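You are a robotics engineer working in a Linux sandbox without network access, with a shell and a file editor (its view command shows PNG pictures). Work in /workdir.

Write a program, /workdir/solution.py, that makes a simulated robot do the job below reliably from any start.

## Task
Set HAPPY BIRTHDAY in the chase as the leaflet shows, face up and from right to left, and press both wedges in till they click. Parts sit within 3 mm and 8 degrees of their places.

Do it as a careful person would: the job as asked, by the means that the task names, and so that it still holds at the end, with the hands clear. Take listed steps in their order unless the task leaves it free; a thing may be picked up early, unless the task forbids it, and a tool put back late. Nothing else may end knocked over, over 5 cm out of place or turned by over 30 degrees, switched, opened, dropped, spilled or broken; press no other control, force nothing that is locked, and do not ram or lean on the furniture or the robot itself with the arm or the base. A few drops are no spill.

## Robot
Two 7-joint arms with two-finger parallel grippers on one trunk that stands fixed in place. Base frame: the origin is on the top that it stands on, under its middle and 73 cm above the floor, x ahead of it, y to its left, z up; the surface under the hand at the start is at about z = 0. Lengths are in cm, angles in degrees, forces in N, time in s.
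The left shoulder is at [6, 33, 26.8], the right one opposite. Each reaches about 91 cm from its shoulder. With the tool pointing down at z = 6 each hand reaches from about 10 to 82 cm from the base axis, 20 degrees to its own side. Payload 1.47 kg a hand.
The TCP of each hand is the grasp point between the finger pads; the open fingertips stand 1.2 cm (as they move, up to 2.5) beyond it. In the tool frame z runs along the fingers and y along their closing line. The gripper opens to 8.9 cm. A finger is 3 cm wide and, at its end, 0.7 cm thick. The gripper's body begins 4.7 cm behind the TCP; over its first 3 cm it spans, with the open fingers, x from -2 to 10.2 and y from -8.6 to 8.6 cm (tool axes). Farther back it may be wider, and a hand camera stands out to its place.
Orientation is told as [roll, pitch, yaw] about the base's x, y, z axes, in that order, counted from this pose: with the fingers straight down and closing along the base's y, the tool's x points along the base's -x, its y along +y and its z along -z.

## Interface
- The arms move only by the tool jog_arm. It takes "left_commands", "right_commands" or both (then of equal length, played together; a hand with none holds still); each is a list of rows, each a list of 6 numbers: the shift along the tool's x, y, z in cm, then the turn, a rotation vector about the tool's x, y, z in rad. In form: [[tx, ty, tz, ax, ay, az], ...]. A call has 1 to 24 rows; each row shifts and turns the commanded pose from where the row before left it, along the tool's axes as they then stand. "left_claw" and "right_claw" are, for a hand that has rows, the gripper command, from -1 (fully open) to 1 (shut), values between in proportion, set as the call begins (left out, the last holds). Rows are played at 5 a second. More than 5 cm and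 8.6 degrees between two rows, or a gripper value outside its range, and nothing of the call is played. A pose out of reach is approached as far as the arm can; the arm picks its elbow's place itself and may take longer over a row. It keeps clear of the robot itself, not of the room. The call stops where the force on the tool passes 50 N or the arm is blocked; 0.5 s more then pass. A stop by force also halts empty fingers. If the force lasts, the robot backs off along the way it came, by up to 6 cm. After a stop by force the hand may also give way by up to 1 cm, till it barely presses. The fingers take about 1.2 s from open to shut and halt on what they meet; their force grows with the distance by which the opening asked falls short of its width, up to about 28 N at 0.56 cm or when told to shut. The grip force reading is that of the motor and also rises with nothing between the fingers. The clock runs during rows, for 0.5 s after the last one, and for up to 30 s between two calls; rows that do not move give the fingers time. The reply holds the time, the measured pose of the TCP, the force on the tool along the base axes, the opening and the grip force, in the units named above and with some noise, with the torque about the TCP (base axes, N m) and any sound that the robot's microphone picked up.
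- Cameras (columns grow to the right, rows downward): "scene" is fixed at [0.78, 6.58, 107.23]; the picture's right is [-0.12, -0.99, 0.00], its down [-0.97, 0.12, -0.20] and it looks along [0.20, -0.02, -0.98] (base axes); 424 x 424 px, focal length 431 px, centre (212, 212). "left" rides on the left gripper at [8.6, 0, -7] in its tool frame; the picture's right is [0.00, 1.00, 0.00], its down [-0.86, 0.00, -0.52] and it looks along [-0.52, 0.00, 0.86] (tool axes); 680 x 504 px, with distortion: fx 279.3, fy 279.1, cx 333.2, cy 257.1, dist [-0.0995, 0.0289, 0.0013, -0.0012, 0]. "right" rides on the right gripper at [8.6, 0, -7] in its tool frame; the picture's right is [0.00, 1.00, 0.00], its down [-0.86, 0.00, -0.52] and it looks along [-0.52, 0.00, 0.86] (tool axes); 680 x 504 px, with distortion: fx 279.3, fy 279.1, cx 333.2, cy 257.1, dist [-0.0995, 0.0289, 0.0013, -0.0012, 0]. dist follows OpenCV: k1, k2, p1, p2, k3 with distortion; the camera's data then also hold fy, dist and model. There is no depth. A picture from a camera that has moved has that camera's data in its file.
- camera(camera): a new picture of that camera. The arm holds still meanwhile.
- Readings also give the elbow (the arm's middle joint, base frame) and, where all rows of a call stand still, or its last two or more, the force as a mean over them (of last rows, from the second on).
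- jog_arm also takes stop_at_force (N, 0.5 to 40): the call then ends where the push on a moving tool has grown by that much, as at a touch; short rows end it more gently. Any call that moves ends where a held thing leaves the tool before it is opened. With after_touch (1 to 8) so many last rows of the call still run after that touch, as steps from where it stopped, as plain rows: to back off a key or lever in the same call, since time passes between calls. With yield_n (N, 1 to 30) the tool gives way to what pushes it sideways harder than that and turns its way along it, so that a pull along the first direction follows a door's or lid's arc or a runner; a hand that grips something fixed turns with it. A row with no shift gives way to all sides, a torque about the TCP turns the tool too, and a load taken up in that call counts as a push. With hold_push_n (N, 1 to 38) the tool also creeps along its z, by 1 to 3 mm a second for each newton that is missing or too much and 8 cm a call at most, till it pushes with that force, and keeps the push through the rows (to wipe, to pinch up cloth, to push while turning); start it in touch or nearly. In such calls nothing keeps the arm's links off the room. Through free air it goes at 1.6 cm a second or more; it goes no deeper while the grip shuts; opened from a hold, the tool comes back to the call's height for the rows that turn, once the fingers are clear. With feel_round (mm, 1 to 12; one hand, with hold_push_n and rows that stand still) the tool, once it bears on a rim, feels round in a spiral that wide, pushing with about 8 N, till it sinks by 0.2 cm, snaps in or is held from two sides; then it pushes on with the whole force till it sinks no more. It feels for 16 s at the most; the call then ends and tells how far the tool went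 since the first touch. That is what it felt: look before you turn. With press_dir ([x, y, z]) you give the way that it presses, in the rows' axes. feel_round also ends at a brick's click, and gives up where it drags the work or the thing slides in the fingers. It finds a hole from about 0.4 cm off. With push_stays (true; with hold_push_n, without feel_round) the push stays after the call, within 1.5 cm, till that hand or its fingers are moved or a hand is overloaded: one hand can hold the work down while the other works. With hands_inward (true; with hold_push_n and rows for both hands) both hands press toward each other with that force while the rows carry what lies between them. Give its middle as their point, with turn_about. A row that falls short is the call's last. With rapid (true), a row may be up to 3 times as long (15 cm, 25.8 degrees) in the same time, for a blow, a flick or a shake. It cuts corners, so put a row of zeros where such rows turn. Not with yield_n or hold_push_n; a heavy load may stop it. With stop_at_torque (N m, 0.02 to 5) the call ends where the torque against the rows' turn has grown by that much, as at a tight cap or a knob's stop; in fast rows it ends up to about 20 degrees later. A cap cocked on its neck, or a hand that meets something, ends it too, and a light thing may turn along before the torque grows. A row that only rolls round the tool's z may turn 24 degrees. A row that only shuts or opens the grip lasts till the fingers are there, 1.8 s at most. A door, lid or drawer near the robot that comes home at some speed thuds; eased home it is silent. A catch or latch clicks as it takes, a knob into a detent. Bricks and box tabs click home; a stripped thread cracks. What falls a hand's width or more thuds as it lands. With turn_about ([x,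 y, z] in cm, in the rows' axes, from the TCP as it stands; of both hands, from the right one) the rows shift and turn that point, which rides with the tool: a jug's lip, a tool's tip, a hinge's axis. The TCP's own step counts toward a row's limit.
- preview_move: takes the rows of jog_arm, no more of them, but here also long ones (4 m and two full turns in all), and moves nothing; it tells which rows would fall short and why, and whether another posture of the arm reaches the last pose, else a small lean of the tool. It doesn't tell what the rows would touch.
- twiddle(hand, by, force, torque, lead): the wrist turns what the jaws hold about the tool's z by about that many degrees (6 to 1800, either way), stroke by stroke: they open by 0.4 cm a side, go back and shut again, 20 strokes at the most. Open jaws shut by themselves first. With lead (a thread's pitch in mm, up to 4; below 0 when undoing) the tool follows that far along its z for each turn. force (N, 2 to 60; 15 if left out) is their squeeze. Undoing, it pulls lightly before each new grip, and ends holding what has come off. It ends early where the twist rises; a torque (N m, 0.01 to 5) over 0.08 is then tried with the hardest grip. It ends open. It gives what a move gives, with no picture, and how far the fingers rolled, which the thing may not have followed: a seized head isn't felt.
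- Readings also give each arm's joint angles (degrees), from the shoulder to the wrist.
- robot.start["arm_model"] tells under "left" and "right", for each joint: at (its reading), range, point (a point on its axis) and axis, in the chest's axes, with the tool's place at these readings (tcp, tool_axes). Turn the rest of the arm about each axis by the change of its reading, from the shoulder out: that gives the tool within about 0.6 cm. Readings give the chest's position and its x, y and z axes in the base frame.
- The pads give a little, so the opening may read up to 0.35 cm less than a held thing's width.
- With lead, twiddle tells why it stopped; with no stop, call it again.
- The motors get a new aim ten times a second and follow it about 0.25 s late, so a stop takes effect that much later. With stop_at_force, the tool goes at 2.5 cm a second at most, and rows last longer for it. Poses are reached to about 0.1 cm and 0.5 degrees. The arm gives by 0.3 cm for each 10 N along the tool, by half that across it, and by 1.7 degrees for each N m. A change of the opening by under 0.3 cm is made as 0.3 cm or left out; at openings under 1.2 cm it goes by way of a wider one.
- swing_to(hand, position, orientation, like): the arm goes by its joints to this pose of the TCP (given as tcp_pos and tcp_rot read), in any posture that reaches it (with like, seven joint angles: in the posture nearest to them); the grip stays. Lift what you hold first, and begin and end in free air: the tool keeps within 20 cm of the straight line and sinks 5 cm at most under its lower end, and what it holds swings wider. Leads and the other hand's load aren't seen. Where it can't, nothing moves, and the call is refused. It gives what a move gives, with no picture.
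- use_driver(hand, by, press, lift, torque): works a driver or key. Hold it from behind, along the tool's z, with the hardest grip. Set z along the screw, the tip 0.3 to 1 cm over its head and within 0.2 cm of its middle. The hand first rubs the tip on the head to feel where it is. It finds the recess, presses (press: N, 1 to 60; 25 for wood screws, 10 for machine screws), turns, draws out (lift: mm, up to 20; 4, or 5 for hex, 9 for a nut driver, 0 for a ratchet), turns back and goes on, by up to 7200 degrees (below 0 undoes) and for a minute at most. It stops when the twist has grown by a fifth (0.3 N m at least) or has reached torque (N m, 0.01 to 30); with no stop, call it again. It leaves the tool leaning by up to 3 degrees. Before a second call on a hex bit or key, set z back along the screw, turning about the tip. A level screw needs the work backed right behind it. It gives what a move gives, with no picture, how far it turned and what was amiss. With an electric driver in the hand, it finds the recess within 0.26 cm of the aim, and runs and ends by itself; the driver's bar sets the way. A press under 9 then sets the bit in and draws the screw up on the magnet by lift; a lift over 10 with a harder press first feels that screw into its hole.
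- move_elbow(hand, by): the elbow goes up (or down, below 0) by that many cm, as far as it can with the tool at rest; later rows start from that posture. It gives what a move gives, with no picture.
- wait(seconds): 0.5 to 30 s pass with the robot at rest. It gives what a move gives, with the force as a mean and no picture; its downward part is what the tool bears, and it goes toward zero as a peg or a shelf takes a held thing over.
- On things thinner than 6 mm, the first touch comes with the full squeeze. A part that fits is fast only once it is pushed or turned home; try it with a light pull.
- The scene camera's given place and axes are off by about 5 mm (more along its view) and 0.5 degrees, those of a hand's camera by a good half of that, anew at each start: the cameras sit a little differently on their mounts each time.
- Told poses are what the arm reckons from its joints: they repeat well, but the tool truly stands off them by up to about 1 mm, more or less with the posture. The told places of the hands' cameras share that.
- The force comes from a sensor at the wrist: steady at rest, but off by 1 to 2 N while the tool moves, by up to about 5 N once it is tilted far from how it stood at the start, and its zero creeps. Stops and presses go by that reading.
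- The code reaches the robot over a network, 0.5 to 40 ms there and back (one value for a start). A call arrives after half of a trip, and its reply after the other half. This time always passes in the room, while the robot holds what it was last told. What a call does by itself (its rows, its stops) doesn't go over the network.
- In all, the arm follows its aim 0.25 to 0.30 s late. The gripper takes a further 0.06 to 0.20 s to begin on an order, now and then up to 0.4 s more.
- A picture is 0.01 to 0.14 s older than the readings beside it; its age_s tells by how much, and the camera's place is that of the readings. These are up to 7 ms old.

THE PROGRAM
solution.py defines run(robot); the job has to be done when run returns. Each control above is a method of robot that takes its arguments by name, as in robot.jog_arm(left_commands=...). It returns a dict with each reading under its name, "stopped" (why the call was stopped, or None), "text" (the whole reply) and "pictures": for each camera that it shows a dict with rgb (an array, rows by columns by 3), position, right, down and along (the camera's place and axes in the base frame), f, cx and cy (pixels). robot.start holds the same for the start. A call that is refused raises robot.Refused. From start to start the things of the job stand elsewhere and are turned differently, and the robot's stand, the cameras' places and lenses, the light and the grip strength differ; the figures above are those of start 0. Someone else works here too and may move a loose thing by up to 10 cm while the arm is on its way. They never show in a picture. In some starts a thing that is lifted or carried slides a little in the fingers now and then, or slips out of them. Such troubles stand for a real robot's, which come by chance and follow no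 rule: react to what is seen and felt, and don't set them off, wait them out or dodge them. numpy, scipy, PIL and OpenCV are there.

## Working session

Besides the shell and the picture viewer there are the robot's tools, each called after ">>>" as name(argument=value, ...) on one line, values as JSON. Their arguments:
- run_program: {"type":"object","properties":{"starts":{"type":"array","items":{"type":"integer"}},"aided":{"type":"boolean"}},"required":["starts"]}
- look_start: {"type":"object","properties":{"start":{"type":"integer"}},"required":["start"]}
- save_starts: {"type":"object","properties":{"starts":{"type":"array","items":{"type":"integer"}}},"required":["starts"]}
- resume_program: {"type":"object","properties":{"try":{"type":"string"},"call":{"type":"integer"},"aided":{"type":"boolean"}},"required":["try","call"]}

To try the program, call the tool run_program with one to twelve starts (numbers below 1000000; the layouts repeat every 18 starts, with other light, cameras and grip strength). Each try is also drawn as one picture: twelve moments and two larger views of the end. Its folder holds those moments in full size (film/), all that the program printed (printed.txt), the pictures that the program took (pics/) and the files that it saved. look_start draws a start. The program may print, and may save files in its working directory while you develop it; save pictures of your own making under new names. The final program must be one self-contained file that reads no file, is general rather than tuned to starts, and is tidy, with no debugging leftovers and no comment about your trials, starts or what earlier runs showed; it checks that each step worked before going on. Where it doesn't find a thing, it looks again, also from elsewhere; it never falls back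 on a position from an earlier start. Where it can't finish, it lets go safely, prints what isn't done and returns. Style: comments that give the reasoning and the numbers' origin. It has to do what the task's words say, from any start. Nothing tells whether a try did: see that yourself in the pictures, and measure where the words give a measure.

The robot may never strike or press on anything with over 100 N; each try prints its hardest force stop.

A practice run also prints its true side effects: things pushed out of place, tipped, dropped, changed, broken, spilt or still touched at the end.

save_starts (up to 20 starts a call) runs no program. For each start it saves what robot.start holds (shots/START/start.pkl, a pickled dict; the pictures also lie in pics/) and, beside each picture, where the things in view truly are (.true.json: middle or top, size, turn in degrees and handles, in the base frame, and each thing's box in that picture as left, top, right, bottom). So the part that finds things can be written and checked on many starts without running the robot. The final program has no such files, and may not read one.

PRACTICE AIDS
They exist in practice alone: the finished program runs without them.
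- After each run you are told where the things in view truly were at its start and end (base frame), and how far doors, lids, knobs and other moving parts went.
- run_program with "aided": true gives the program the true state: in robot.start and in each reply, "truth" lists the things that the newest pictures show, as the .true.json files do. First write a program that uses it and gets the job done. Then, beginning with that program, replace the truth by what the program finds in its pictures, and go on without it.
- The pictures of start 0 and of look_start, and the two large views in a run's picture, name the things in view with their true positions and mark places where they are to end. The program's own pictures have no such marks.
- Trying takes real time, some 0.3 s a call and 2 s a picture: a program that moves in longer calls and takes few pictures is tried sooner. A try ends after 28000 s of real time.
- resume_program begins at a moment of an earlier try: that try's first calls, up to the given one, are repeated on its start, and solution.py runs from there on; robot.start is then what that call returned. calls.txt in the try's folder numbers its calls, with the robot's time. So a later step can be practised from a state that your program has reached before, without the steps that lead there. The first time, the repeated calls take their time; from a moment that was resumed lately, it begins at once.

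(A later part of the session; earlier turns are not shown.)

```bash
cd /workdir && ls && wc -l parts/*.py && ls runs | tail -20
```

```text
dev
parts
pics
runs
shots
solution.py
start0
tmp
  117 parts/10_basics.py
   54 parts/20_chain.py
   79 parts/30_view.py
  102 parts/33_fit.py
  111 parts/35_shapes.py
   70 parts/40_room.py
  119 parts/45_find.py
   36 parts/46_spots.py
  202 parts/47_recognise.py
  241 parts/50_hand.py
  267 parts/60_world.py
  217 parts/70_plan.py
  291 parts/80_job.py
 1906 total
009_start14
009_start17
009_start3
009_start4
009_start5
009_start6
009_start7
009_start8
009_start9
010_start0
011_start0
012_start0
012_start1
012_start16
013_start1
014_start1
015_start16
016_start16
017_start0
017_start16
```

```bash
cd /workdir && cat parts/10_basics.py parts/20_chain.py parts/30_view.py
```

```text
import copy
import dataclasses
import functools
import itertools

import cv2
import numpy as np
from scipy import ndimage
from scipy.optimize import least_squares
from scipy.spatial.transform import Rotation

EX, EY, EZ = np.eye(3)
DOWN = np.diag([-1.0, 1.0, -1.0])       # the tool's axes at roll = pitch = yaw = 0


def unit(v):
    v = np.asarray(v, float)
    return v / np.linalg.norm(v, axis=-1, keepdims=True)


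def turn(axis, degrees):
    return Rotation.from_rotvec(np.radians(degrees) * unit(axis)).as_matrix()


def rotvec(R):
    """Rotation vector in degrees."""
    return Rotation.from_matrix(R).as_rotvec(degrees=True)


def spin(vector):
    """Matrix of a rotation vector in degrees."""
    return Rotation.from_rotvec(vector, degrees=True).as_matrix()


def wrap(degrees):
    return (degrees + 180.0) % 360.0 - 180.0


def bearing(v):
    return np.degrees(np.arctan2(v[..., 1], v[..., 0]))


def swing(a, b):
    """Rotation vector (degrees) of the shortest turn that takes direction a to b."""
    c = np.cross(a, b)
    s = np.linalg.norm(c)
    return c * np.degrees(np.arctan2(s, a @ b)) / max(s, 1e-9)


class Pose:
    """A rigid placement: p is the origin, the columns of R are the axes."""

    def __init__(self, p=(0, 0, 0), R=np.eye(3)):
        self.p, self.R = np.array(p, float), np.array(R, float)

    def __matmul__(self, other):
        return Pose(self(other.p), self.R @ other.R)

    def __call__(self, points):
        return np.asarray(points, float) @ self.R.T + self.p

    def local(self, points):
        return (np.asarray(points, float) - self.p) @ self.R

    def inverse(self):
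        return Pose(-self.p @ self.R, self.R.T)

    def shifted(self, by):
        return Pose(self.p + by, self.R)

    def nudged(self, d):
        """Shifted by d[:3] (cm) and turned by d[3:] (degrees), both in its own axes."""
        return Pose(self(d[:3]), self.R @ spin(d[3:]))

    def offset_to(self, other):
        """The nudge that leads to the other pose."""
        return np.r_[self.local(other.p), rotvec(self.R.T @ other.R)]


def flat_pose(x, y, z, yaw):
    return Pose((x, y, z), turn(EZ, yaw))


def tool_axes(yaw, lean=0.0):
    """Fingers down, then leant about their closing line; a lean above 0 raises the camera."""
    return turn(EZ, yaw) @ turn(EY, lean) @ DOWN


def box_corners(low, high):
    return np.array(list(itertools.product(*zip(low, high))), float)


class Box:
    """A solid, as an obstacle and as something that hides what lies behind it."""

    def __init__(self, pose, half):
        self.pose, self.half = pose, np.array(half, float)

    @staticmethod
    def spanning(frame, low, high):
        low, high = np.array(low, float), np.array(high, float)
        return Box(frame @ Pose((low + high) / 2), (high - low) / 2)

    def corners(self, margin=0.0):
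        return self.pose(box_corners(-self.half - margin, self.half + margin))

    def distance(self, points):
        """Distance of points from the box, below 0 inside."""
        d = abs(self.pose.local(points)) - self.half
        return np.linalg.norm(np.maximum(d, 0), axis=-1) + np.minimum(d.max(-1), 0)

    def hides(self, points, eye):
        """Whether the line of sight to each point passes through it; its own skin is seen."""
        a, half = self.pose.local(points), self.half - 0.02
        way = self.pose.local(eye) - a + 1e-9
        enter, leave = np.sort([(-half - a) / way, (half - a) / way], axis=0)
        return np.maximum(enter.max(-1), 0) < np.minimum(leave.min(-1), 1)


# ---------------------------------------------------------------- the arm's joints

class Chain:
    """Forward and inverse kinematics from robot.start["arm_model"], for many poses at once."""

    def __init__(self, model, chest):
        self.at = np.array(model["at"], float)
        self.limits = np.array(model["range"], float)
        self.points = chest(model["point"])
        self.axes = unit(np.array(model["axis"]) @ chest.R.T)
        self.tool = chest @ Pose(model["tcp"], np.array(model["tool_axes"]).T)
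        self.shoulder = self.points[0]

    def forward(self, q):
        """Points on the seven axes, the axes, the TCP and the tool's axes for rows of angles."""
        n = len(q)
        R, t = np.tile(np.eye(3), (n, 1, 1)), np.zeros((n, 3))
        points, axes = np.empty((n, 7, 3)), np.empty((n, 7, 3))
        for i, (point, axis) in enumerate(zip(self.points, self.axes)):
            points[:, i], axes[:, i] = R @ point + t, R @ axis
            R = R @ spin((q[:, i] - self.at[i])[:, None] * axis)
            t = points[:, i] - R @ point
        return points, axes, R @ self.tool.p + t, R @ self.tool.R

    def inverse(self, poses, swivel=0.0, seed=None):
        """Angles that reach the poses with the third joint held at swivel (0: elbow on top).

        Also gives each solution's distance from the joints' limits in degrees, below 0 where
        the pose is out of reach.
        """
        p, R = np.array([a.p for a in poses]), np.array([a.R for a in poses])
        if seed is None:
            # An elbow-up posture that faces the wrist, which lies 25 cm behind the TCP.
            q = np.tile([0.0, 10.0, 0.0, 120.0, 0.0, 50.0, 0.0], (len(p), 1))
            q[:, 0] = bearing(p - 25 * R[:, :, 2] - self.shoulder) * self.axes[0, 2] - swivel
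            q[:, 2] = swivel
            _, axes, _, have = self.forward(q)
            q[:, 6] = (bearing(R[:, :, 1]) - bearing(have[:, :, 1])) * np.sign(axes[:, 6, 2])
        else:
            q = np.array(seed, float)
        free = [0, 1, 3, 4, 5, 6]
        for _ in range(25):
            points, axes, tcp, have = self.forward(q)
            # 20 cm for a radian weighs turns and shifts about alike.
            miss = np.c_[p - tcp, 20 * np.radians(rotvec(R @ have.transpose(0, 2, 1)))]
            J = np.concatenate([np.cross(axes, tcp[:, None] - points), 20 * axes], 2)[:, free]
            step = np.degrees(np.linalg.solve(J @ J.transpose(0, 2, 1) + np.eye(6),
                                              J @ miss[:, :, None])[:, :, 0])
            q[:, free] += step / np.maximum(1, abs(step).max(1, keepdims=True) / 20)
        q = wrap(q)
        margin = np.minimum(q - self.limits[:, 0], self.limits[:, 1] - q).min(1)
        return q, np.where(np.linalg.norm(miss, axis=1) < 0.1, margin, -90.0)


# ---------------------------------------------------------------- pictures

# The hand camera in the tool frame, from the robot's description: right, down, along.
CAMERA = Pose((8.6, 0, -7), turn(EY, -31.1) @ turn(EZ, 90))


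def fingertip(gap):
    """How far the fingertips stand beyond the TCP (measured by touching the mat)."""
    return np.interp(gap, (0, 2.7, 4.4, 6.7, 8.9), (2.45, 2.53, 2.39, 1.97, 1.23))


class View:
    """A picture of a hand camera. mount is that camera's offset from its told place."""

    def __init__(self, picture, gap, mount, gain=1.0):
        axes = Rotation.from_matrix(np.array([picture[k] for k in ("right", "down", "along")]).T)
        self.told = Pose(picture["position"], axes.as_matrix())
        self.tool = self.told @ CAMERA.inverse()
        self.mount, self.gap = mount, gap
        self.focal = np.array([picture["f"], picture.get("fy", picture["f"])], float)
        self.centre = np.array([picture["cx"], picture["cy"]], float)
        self.dist = np.array(picture.get("dist", np.zeros(5)), float)
        self.rgb = np.asarray(picture["rgb"] * gain, np.float32)
        self.open = self._outside_gripper()

    @property
    def camera(self):
        return self.told.nudged(self.mount)

    def project(self, points, camera=None):
        """Pixels of points in the base frame; far off the picture for those behind the lens."""
        c = (camera or self.camera).local(points)
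        xy = np.clip(c[..., :2] / np.maximum(c[..., 2:], 1e-3), -3, 3)
        x, y = xy[..., 0], xy[..., 1]
        k1, k2, p1, p2, k3 = self.dist
        r2 = x * x + y * y
        radial = 1 + r2 * (k1 + r2 * (k2 + r2 * k3))
        bent = np.stack([x * radial + 2 * p1 * x * y + p2 * (r2 + 2 * x * x),
                         y * radial + 2 * p2 * x * y + p1 * (r2 + 2 * y * y)], -1)
        return self.centre + self.focal * bent

    def _outside_gripper(self):
        """1 where the picture shows the room, 0 where it shows the hand itself."""
        mask = np.pad(np.ones(np.subtract(self.rgb.shape[:2], 8), np.float32), 4)
        half, tip = self.gap / 2, fingertip(self.gap)
        solids = [box_corners((-2.3, -5.2, -6.0), (2.3, 5.2, -4.55))]
        for side in (np.array([1, 1, 1]), np.array([1, -1, 1])):
            knuckle = box_corners((-1.3, half + 0.1, tip - 5.0), (1.3, half + 1.7, tip - 3.6))
            solids += [side * box_corners((-1.62, half - 0.08, tip - 4), (1.62, half + 0.8, tip + 0.08)),
                       side * box_corners((-1.1, half, tip - 4), (1.1, half + 1.45, tip - 0.7)),
                       side * np.r_[knuckle, box_corners((-1.3, 1.6, -5), (1.3, half + 4, -4.5))]]
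        for solid in solids:
            outline = cv2.convexHull(self.project(self.tool(solid)).astype(np.int32))
            cv2.fillConvexPoly(mask, outline, 0)
        return mask

    @staticmethod
    def read(image, pixels):
        """The image between its pixels, 0 outside of it."""
        flat = np.asarray(pixels, np.float32).reshape(-1, 2)
        # cv2.remap wants a map whose sides are under 32767.
        grid = np.r_[flat, np.zeros((-len(flat) % 512 + 512, 2), np.float32)].reshape(-1, 512, 2)
        values = cv2.remap(image, grid, None, cv2.INTER_LINEAR).reshape(-1, *image.shape[2:])
        return values[:len(flat)].reshape(pixels.shape[:-1] + image.shape[2:])

    def shows(self, points):
        return self.read(self.open, self.project(points)) > 0.99

    def sample(self, points):
        """The colours at which points are seen, and whether they are in the open picture."""
        pixels = self.project(points)
        return self.read(self.rgb, pixels), self.read(self.open, pixels) > 0.99


def plane_grid(xs, ys, z=0.0):
    """Points of a level plane; the first index runs along x, the second along y."""
    return np.stack(np.broadcast_arrays(xs[:, None], ys[None, :], z), -1).astype(float)
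```

```bash
cd /workdir && cat parts/33_fit.py parts/35_shapes.py parts/40_room.py parts/45_find.py parts/46_spots.py
```

```text
# ---------------------------------------------------------------- fitting shapes to pictures

class Shape:
    """A thing's edges as a row of points, and the boxes (low and high corner) that fill it.

    An edge is (start, end) or (start, end, side): the latter shows only from that side.
    """

    def __init__(self, edges, solids, spacing=0.2):
        rows = []
        for a, b, *side in edges:
            a, b = np.array(a, float), np.array(b, float)
            n = max(1, round(np.linalg.norm(b - a) / spacing))
            rows += [(a + (b - a) * (k + 0.5) / n, unit(b - a), side[0] if side else np.zeros(3))
                     for k in range(n)]
        self.points, self.tangents, self.sides = np.array(rows).transpose(1, 0, 2)
        self.solids = np.array(solids, float)
        self.low, self.high = self.solids[:, 0].min(0), self.solids[:, 1].max(0)
        self.corners = box_corners(self.low, self.high)

    def boxes(self, pose):
        return [Box.spanning(pose, low, high) for low, high in self.solids]

    def visible(self, pose, view, others=()):
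        points, eye = pose(self.points), view.camera.p
        seen = view.shows(points) & (((pose.local(eye) - self.points) * self.sides).sum(1) >= 0)
        for box in (*self.boxes(pose), *others):
            seen[seen] = ~box.hides(points[seen], eye)
        return seen


def loop(corners):
    return list(zip(corners, np.roll(corners, -1, 0)))


def rectangle(x0, x1, y0, y1, z):
    return np.array([(x0, y0, z), (x1, y0, z), (x1, y1, z), (x0, y1, z)], float)


def prism(outline, along):
    """The edges of an outline drawn out along a vector."""
    outline = np.array(outline, float)
    return loop(outline) + loop(outline + along) + list(zip(outline, outline + along))


def find_edges(view, points, tangents, reach):
    """Looks across each edge point, reach pixels either way, for the nearest clear edge.

    Gives its offset in pixels, its clearness (0 to 1), and the pixels that the point moves
    across its edge for each cm along x, y and z.
    """
    pixels = view.project(points)
    moves = np.stack([view.project(points + 0.01 * axis) - pixels for axis in np.eye(3)], 1) / 0.01
    along = unit((tangents[:, :, None] * moves).sum(1) + 1e-9)
    across = along[:, ::-1] * (1, -1)
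    steps = np.arange(-reach - 1.5, reach + 1.6, 0.5)
    line = pixels[:, None] + steps[:, None] * across[:, None]
    profile = sum(view.read(view.rgb, line + k * along[:, None]) for k in (-1, 0, 1)) / 3
    contrast = np.linalg.norm(profile[:, 4:] - profile[:, :-4], axis=2)
    contrast /= profile.mean((1, 2))[:, None] + 20
    before, here, after = contrast[:, :-2], contrast[:, 1:-1], contrast[:, 2:]
    steps = steps[3:-3]
    # Only a peak is an edge; the root keeps a faint edge nearby from losing to a strong one.
    merit = ((here >= before) & (here >= after)) * np.sqrt(here) * np.exp(-0.5 * (steps / reach) ** 2)
    best = np.arange(len(points)), merit.argmax(1)
    bend = np.minimum(before[best] - 2 * here[best] + after[best], -1e-6)
    offset = steps[best[1]] + np.clip(0.25 * (before[best] - after[best]) / bend, -0.5, 0.5)
    # The grain alone makes contrasts of up to about 0.04.
    clearness = np.clip((here[best] - 0.04) / 0.12, 0, 1) * (merit[best] > 0)
    return offset, clearness, (moves * across[:, None]).sum(2)


def fit(shape, pose, views, play, others=(), reach=3.0, axes=np.eye(3)):
    """Moves the shape until its edges lie on those in the pictures.

    play is how far the given pose may be off: along the axes in cm, and about them in degrees.
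    Gives the pose and the share of the visible edges that the pictures bear out.
    """
    first, support, both = pose, 0.0, np.kron(np.eye(2), axes)
    stiffness = both / np.square(play) @ both.T
    reaches = [reach * 0.7 ** k for k in range(9) if reach * 0.7 ** k > 1.5] + [1.5, 1.5, 1.5]
    for reach in reaches:
        found = []
        for view in views:
            seen = shape.visible(pose, view, others)
            if seen.sum() >= 12:
                points = pose(shape.points[seen])
                offset, clearness, moves = find_edges(view, points, shape.tangents[seen] @ pose.R.T, reach)
                found.append(np.c_[offset, clearness, moves, np.radians(np.cross(points - pose.p, moves))])
        if not found:
            return first, 0.0
        found = np.concatenate(found)
        offset, clearness, J = found[:, 0], found[:, 1], found[:, 2:]
        gone, d = np.r_[pose.p - first.p, rotvec(pose.R @ first.R.T)], np.zeros(6)
        for _ in range(4):
            weight = clearness / (1 + ((offset - J @ d) / (0.4 * reach)) ** 2)
            weighted = J.T * weight / (0.6 * reach) ** 2
            d = np.linalg.solve(weighted @ J + stiffness, weighted @ offset - stiffness @ gone)
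        pose, support = Pose(pose.p + d[:3], spin(d[3:]) @ pose.R), weight.mean()
    return pose, support


# ---------------------------------------------------------------- the things of the job
# All sizes were measured in close pictures. A part's origin is the middle of the face that it
# stands on in the chase, and its axes are then the chase's: x to the right as seen from the
# FRONT label, y to the back, z up.

BODY, TYPE_HIGH, ROW_DEPTH = 2.15, 2.3, 2.6     # a block without and with its raised sign
RIM, BAR_HIGH = 0.9, 1.4                        # above the chase's floor
BED = np.array([8.42, 3.51])                    # half of the chase's inside
FLOOR = 1.1                                     # the chase's floor above the mat


def stroke(x0, x1, y0, y1, slant=0.0):
    return [(x0, y0), (x1, y0), (x1 + slant, y1), (x0 + slant, y1)]


def bowl(left, y0, y1):
    """A letter's round part, from its stem to the left: 0.42 thick there, 0.36 above and below."""
    t, high = np.linspace(-np.pi / 2, np.pi / 2, 13), (y1 - y0) / 2
    wide = min(high + 0.2, 1.1)
    outer, inner = ([(0.3, y0 + dy), *np.c_[left + wide - (wide - dx) * np.cos(t),
                                            y0 + high + (high - dy) * np.sin(t)], (0.3, y1 - dy)]
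                    for dx, dy in ((0, 0), (0.42, 0.36)))
    return outer + inner[::-1]


def head(x0, x1):
    return stroke(x0, x1, 0.75, 1.1)


def foot(x0, x1):
    return stroke(x0, x1, -1.1, -0.75)


def stem(x, top=1.1):
    return stroke(x - 0.21, x + 0.21, -1.1, top)


# The signs as they show from above, that is mirrored.
SIGNS = {
    "A": [stroke(-0.82, -0.4, -1.1, 1.1, 0.68), stroke(0.4, 0.82, -1.1, 1.1, -0.66), head(0, 0.47),
          stroke(-0.4, 0.4, -0.48, -0.15), foot(-0.86, -0.17), foot(0.17, 0.86)],
    "B": [stem(0.43), head(0.3, 0.86), foot(0.3, 0.86), bowl(-0.79, -0.14, 1.1), bowl(-0.86, -1.1, 0.2)],
    "D": [stem(0.47), head(0.3, 0.86), foot(0.3, 0.86), bowl(-0.86, -1.1, 1.1)],
    "H": [stem(-0.51), stem(0.51), stroke(-0.5, 0.5, -0.16, 0.19), head(-0.86, -0.15),
          head(0.15, 0.86), foot(-0.86, -0.15), foot(0.15, 0.86)],
    "I": [stem(0), head(-0.49, 0.49), foot(-0.49, 0.49)],
    "P": [stem(0.41), head(0.3, 0.86), foot(-0.1, 0.86), bowl(-0.86, -0.35, 1.1)],
    "R": [stem(0.44), head(0.3, 0.86), foot(0.05, 0.86), bowl(-0.74, -0.28, 1.1),
          stroke(-0.86, -0.44, -1.1, 0, 0.58), foot(-0.86, -0.38)],
    "T": [stem(0), head(-0.86, 0.86), foot(-0.49, 0.49), stroke(-0.86, -0.5, 0.36, 1),
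          stroke(0.5, 0.86, 0.36, 1)],
    "Y": [stem(0, 0), foot(-0.49, 0.49), head(-0.9, -0.1), head(0.1, 0.9),
          stroke(-0.22, 0.2, -0.18, 0.9, -0.58), stroke(-0.2, 0.22, -0.18, 0.9, 0.58)],
    "star": [[(radius * np.cos(k * np.pi / 8), radius * np.sin(k * np.pi / 8))
              for k, radius in enumerate((1.18, 0.53) * 8)]]}
WIDTH = {sign: {"I": 1.3, "star": 2.65}.get(sign, 2.0) for sign in SIGNS}


def drawn(sign):
    """A block's face at 100 cells a cm, 1 where the sign is; the first index runs along x."""
    half = np.array([WIDTH[sign], ROW_DEPTH]) / 2
    face = np.zeros(np.rint(200 * half).astype(int), np.uint8)
    for outline in SIGNS[sign]:
        cv2.fillPoly(face, [np.rint((outline + half) * 100 - 0.5).astype(np.int32)[:, ::-1]], 1)
    return face


def block_shape(width, sign=None):
    x, y = width / 2, ROW_DEPTH / 2
    edges = prism(rectangle(-x, x, -y, y, 0), (0, 0, BODY))
    outlines = cv2.findContours(drawn(sign), cv2.RETR_LIST, cv2.CHAIN_APPROX_NONE)[0] if sign else ()
    for outline in outlines:
        corners = (cv2.approxPolyDP(outline, 2, True)[:, 0, ::-1] + 0.5) / 100 - (x, y)
        for a, b in loop(corners):
            if np.linalg.norm(b - a) > 0.17:
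                # The sign's walls are dark too, so on the near side it seems to end at their foot.
                out = np.cross((*(b - a), 0), EZ)
                edges += [((*a, BODY), (*b, BODY), out), ((*a, TYPE_HIGH), (*b, TYPE_HIGH), -out)]
    return Shape(edges, [((-x, -y, 0), (x, y, BODY))])


def chase_shape():
    (x, y), notch = BED, 0.85
    end = np.array([(x, -y), (x, -notch), (9.22, -notch), (9.22, notch), (x, notch), (x, y)])
    edges = prism(np.c_[np.r_[end, -end], np.zeros(12)], (0, 0, RIM))
    edges += prism(rectangle(-10.4, 10.4, -5.09, 5.09, -FLOOR), (0, 0, FLOOR + RIM))
    edges += loop(rectangle(-4.02, 4.02, -4.85, -3.79, RIM))
    solids = [((-10.4, -5.09, -FLOOR), (10.4, 5.09, 0))]
    for sx, sy in itertools.product((1, -1), repeat=2):
        solids += [np.sort(np.array(pair) * (sx, sy, 1), 0) for pair in (
            ((-1, y, -1), (10.4, 5.09, RIM)), ((x, notch, -1), (10.4, 5.09, RIM)),
            ((9.22, -1, -1), (10.4, 5.09, RIM)))]
    return Shape(edges, solids, 0.3)


def wedge_shape(long=0.65, tip=0.41):
    """Both broad faces are chamfered toward the tip; the bend between them doesn't show."""
    side = [(x, -1.25, z) for x, z in ((tip, 0), (0.7, long), (0.7, 3.4), (-0.7, 3.4), (-0.7, long), (-tip, 0))]
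    edges = [(a, b) for a, b in prism(side, (0, 2.5, 0)) if not a[2] == b[2] == long]
    return Shape(edges, [((-0.7, -1.25, long), (0.7, 1.25, 3.4)), ((-tip, -1.25, 0), (tip, 1.25, 3.4))], 0.15)


SHAPES = {sign: block_shape(WIDTH[sign], sign) for sign in SIGNS}
PLAIN = {"narrow block": 1.3, "block": 2.0, "wide block": 2.6}      # blocks whose sign isn't known
SHAPES.update({kind: block_shape(width) for kind, width in PLAIN.items()})
SHAPES["wedge"] = wedge_shape()
SHAPES["bar"] = Shape(prism(rectangle(-9.15, 9.15, -0.8, 0.8, 0), (0, 0, BAR_HIGH)),
                      [((-9.15, -0.8, 0), (9.15, 0.8, BAR_HIGH))])
SHAPES["chase"] = chase_shape()


# ---------------------------------------------------------------- the room

MAT_TOP = 0.9                           # measured by touch; the table is z = 0
MAT_HALF = np.array([15.0, 37.0])


def furniture(mat):
    """The mat and what stands round it, measured in pictures and with about 1 cm to spare."""
    leaflet = mat @ Pose((MAT_HALF[0] + 1.6, 0, 0), turn(EY, -51))
    return [Box.spanning(mat, (*-MAT_HALF, -5), (*MAT_HALF, MAT_TOP)),
            Box.spanning(leaflet, (0, -23, -25), (32, 23, 0)),
            Box.spanning(mat, (-5.7, -62, 0), (23, -MAT_HALF[1] - 2.0, 10)),    # the two bins
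            Box.spanning(mat, (-4.4, MAT_HALF[1] + 3.2, 0), (21, 62, 10)),
            Box.spanning(mat, (-150, -150, 0), (150, -61, 200)),                # the two walls
            Box.spanning(mat, (37, -150, 0), (150, 150, 200))]


# The mast of the scene camera between the arms, and the plate that it stands on.
MAST = [Box.spanning(Pose(), (-8, -4.8, 0), (4.8, 4.8, 110)),
        Box.spanning(Pose(), (-8, -3, 10), (9.5, 3, 15))]


@functools.cache
def finger_points(gap):
    """Points on both fingers (tool frame, as balls of no size), closer together than any part is thin."""
    half, tip = gap / 2, fingertip(gap)
    plate = itertools.product(np.linspace(-1.55, 1.55, 5), (half, half + 0.72), tip - np.arange(4))
    rib = itertools.product((-1, 0, 1), (half + 1.35,), (tip - 0.85, tip - 2, tip - 3.2))
    points = np.pad([*plate, *rib], ((0, 0), (0, 1)))
    return np.r_[points, points * (1, -1, 1, 1)]


@functools.cache
def hand_balls(gap):
    """Balls (x, y, z, radius) round the linkage, the gripper's body, the camera and the wrist."""
    half, tip = gap / 2, fingertip(gap)
    side = np.array([(0, half + 0.9, tip - 4.4, 1.3), (0, half + 2.6, tip - 5.8, 1.3),
                     (0, min(half + 4, 7.4), tip - 7, 1.3), (0, 2.5, -6.8, 3.0), (0, 1.5, -11, 3.7)])
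    middle = [(0, 0, -6.8, 3.0), (-3.9, 0, -9.8, 2.3), (9.3, 0, -8.1, 2.1), (6, 0, -10.5, 1.0),
              (0, 0, -16, 4.4), (0, 0, -20.5, 4.2), (0, 0, -25, 4.2)]
    return np.r_[side, side * (1, -1, 1, 1), middle]


def arm_balls(chain, q):
    """Balls round the upper arm and the forearm, for rows of joint angles."""
    joints = chain.forward(q)[0]
    balls = [np.c_[joints[:, a] + share * (joints[:, b] - joints[:, a]), np.full(len(q), radius)]
             for a, b, share, radius in ((1, 3, 0.35, 9), (1, 3, 0.7, 8), (3, 4, 0, 10), (3, 4, 0.3, 9),
                                         (3, 4, 0.55, 7), (3, 4, 0.8, 7), (3, 4, 1, 7))]
    return np.stack(balls, 1)


def placed(pose, balls):
    return np.c_[pose(balls[:, :3]), balls[:, 3]]


def clearance(balls, boxes):
    """The least distance from the boxes and the table, for each row of balls."""
    least = balls[..., 2] - balls[..., 3]
    for box in boxes:
        least = np.minimum(least, box.distance(balls[..., :3]) - balls[..., 3])
    return least.min(-1)


def column(x, y, foot, radius, height):
    """Points round an upright column with a wider flange at its foot."""
    ring = np.array([turn(EZ, angle)[:, 0] for angle in range(0, 360, 30)])
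    return np.r_[(x, y, 0) + foot * ring, (x, y, 1.5) + foot * ring, (x, y, height) + radius * ring]


# ---------------------------------------------------------------- finding things

# Features are differences of logarithms, so that a colour cast only adds a constant to them.
def greenness(rgb):
    return np.log(rgb + 8) @ (-1.0, 1.0, 0.0)


MAT_GREEN = 0.15        # each camera's red is scaled so that the mat has this greenness


def greyness(rgb):
    """The chase against both the green mat and the wooden table."""
    return np.log(rgb + 8) @ (0.3, -1.3, 1.0)


def redness(rgb):
    """What is redder than the table, that is the brown bar and the wedges."""
    return np.clip(-0.18 - greenness(rgb), 0, 0.15)


def inkiness(rgb):
    """A sign against its wood. The signs are glossy, so their lack of yellow counts as well."""
    return rgb @ (0.0, -1.0, 0.6)


def patchwork(half, step, *patches):
    """A template of the given half size, painted with (x0, x1, y0, y1, value) in turn."""
    xs, ys = (np.arange(-round(h / step), round(h / step) + 1) * step for h in half)
    template = np.zeros((len(xs), len(ys)), np.float32)
    for x0, x1, y0, y1, value in patches:
        cover = np.outer(np.clip(np.minimum(xs - x0, x1 - xs) / step + 0.5, 0, 1),
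                         np.clip(np.minimum(ys - y0, y1 - ys) / step + 0.5, 0, 1))
        template += cover * (value - template)
    return template


def match(views, feature, plane, templates, step, slack, yaws):
    """Slides the templates over a plane, up to slack cm from its origin and turned by the yaws.

    Gives (correlation, name, pose) for each template and yaw, the best first.
    """
    size = np.max([template.shape for template in templates.values()], 0) + 2 * round(slack / step)
    n = int(np.hypot(*size) / 2) + 1
    points = plane(plane_grid(*[np.arange(-n, n + 1) * step] * 2))
    samples = [view.sample(points) for view in views]
    count = sum(seen.astype(int) for _, seen in samples)
    if not count.any():
        return []
    values = sum(feature(rgb) * seen for rgb, seen in samples) / np.maximum(count, 1)
    values = np.where(count, values - np.median(values[count > 0]), 0).astype(np.float32)
    # A faint chequer keeps blank stretches from correlating by chance.
    floor = 0.25 * values[count > 0].std() * (np.indices(size).sum(0) % 2).astype(np.float32)
    found = []
    for yaw in yaws:
        R = turn(EZ, yaw)
        to_values = np.c_[R[:2, :2], n - R[:2, :2] @ (size - 1) / 2][::-1][:, [1, 0, 2]]
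        patch = floor + cv2.warpAffine(values, to_values, (int(size[1]), int(size[0])),
                                       flags=cv2.INTER_LINEAR | cv2.WARP_INVERSE_MAP)
        for name, template in templates.items():
            scores = cv2.matchTemplate(patch, template, cv2.TM_CCOEFF_NORMED)
            _, score, _, (j, i) = cv2.minMaxLoc(scores)
            x, y = ((i, j) - (np.array(scores.shape) - 1) / 2) * step
            found.append((score, name, plane @ Pose(R @ (x, y, 0), R)))
    return sorted(found, key=lambda one: -one[0])


def find_mat(views, near, slack, yaws):
    (x, y), step = MAT_HALF, 0.2 if slack < 5 else 0.5
    template = patchwork(MAT_HALF + 2, step, (-99, 99, -99, 99, -1), (-x, x, -y, y, 1),
                         (2 - x, x - 2, 2 - y, y - 2, 0.2))
    found = match(views, greenness, near.shifted(MAT_TOP * EZ), {"mat": template}, step, slack, yaws)
    return found[0][2].shifted(-MAT_TOP * EZ)


def find_chase(views, near, slack, yaws):
    """A rough pose from its grey rim; the yellow label tells the front."""
    step = 0.2 if slack < 5 else 0.4
    template = patchwork((11.8, 6.5), step, (-99, 99, -99, 99, -1), (-10.4, 10.4, -5.09, 5.09, 1),
                         (-BED[0], BED[0], -BED[1], BED[1], 0), (-4.02, 4.02, -4.85, -3.79, -2.5))
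    found = match(views, greyness, near.shifted(RIM * EZ), {"chase": template}, step, slack, yaws)
    return (found[0][2].shifted(-RIM * EZ), found[0][0]) if found else (near, 0.0)


def calibrate(views, chase, mount):
    """Sets the camera's offset on its mount from views all round the chase.

    Each picture alone tells where the chase is as seen from the camera; only the right offset
    makes them agree on one level chase at its known height. Gives the chase's pose, or None.
    """
    shape = SHAPES["chase"]

    def chase_at(x):
        return flat_pose(x[6], x[7], MAT_TOP + FLOOR, x[8])

    def misfit(x):
        off = [view.project(chase_at(x)(points), view.told.nudged(x[:6])) - pixels
               for view, points, pixels in sights]
        # The points of a picture err together, by the arm's own reckoning, so they count as
        # rough (3 pixels). The mount is told to about 0.3 cm and 0.3 degrees.
        off = np.concatenate(off).ravel() / 3
        return np.r_[off / np.sqrt(np.hypot(1, off)), x[:6] / 0.3]

    x = np.r_[mount, chase.p[:2], bearing(chase.R[:, 0])]
    for reach in (4, 3, 2):
        sights = []
        for view in views:
            starts = [chase_at(x), find_chase([view], chase_at(x), 2, np.arange(-4, 5))[0]]
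            pose, support = max((fit(shape, start, [view], (0.3, 0.3, 0.3, 0.4, 0.4, 0.6), reach=reach)
                                 for start in starts), key=lambda one: one[1])
            if support > 0.45:
                points = shape.points[shape.visible(pose, view)][::10]
                sights.append((view, points, view.project(pose(points))))
        if len(sights) < 3:
            return None
        x = least_squares(misfit, x).x
        mount[:] = x[:6]
    return chase_at(x)


def find_spots(views, mat, area, known):
    """Places in the area (x0, x1, y0, y1) where something lies that is none of the known solids.

    On the mat anything that isn't green counts. On the table the blocks have the wood's own
    colour, so there it is sharp edges that count. Gives (strength, point), the clearest first.
    """
    step = 0.2
    xs, ys = np.arange(area[0], area[1], step), np.arange(area[2], area[3], step)
    points = plane_grid(xs, ys, MAT_TOP)
    beyond = (abs(mat.local(points)[..., :2]) - MAT_HALF).max(-1)
    total, count = np.zeros((2, len(xs), len(ys)), np.float32)
    for view in views:
        eye = view.camera.p
        rgb, seen = view.sample(points)
        hidden = cv2.dilate((~seen).astype(np.uint8), np.ones((5, 5)))
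        for corners in known:
            # What a solid hides is the shadow that it would cast from the camera's place.
            rays = np.c_[corners[:, :2], np.minimum(corners[:, 2], 0.85 * eye[2])] - eye
            shadow = eye[:2] + rays[:, :2] * (MAT_TOP - eye[2]) / rays[:, 2:]
            cells = ((shadow - (xs[0], ys[0])) / step)[:, ::-1].astype(np.int32)
            cv2.fillConvexPoly(hidden, cv2.convexHull(cells), 1)
        green, on_mat = greenness(rgb), (beyond < -0.3) & (hidden == 0)
        odd = np.zeros(beyond.shape)
        if on_mat.any():
            odd += on_mat * np.clip((np.percentile(green[on_mat], 60) - green - 0.14) / 0.1, 0, 1)
        light = cv2.GaussianBlur(np.log(rgb.mean(2) + 8), (0, 0), 0.7)
        slope = np.hypot(*np.gradient(light, step))
        odd += (beyond > 1.0) * np.clip((slope - 0.15) / 0.3, 0, 1)
        # Near, steep views tell more than far, slanting ones.
        weight = (hidden == 0) * (eye[2] / ((points - eye) ** 2).sum(2)) ** 2
        total, count = total + weight * odd, count + weight
    odd = ndimage.gaussian_filter(total / np.maximum(count, 1e-9), 0.8 / step)
    peaks = np.argwhere((odd == ndimage.maximum_filter(odd, round(2.2 / step))) & (odd > 0.1))
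    return sorted(((odd[i, j], points[i, j]) for i, j in peaks), key=lambda spot: -spot[0])
```

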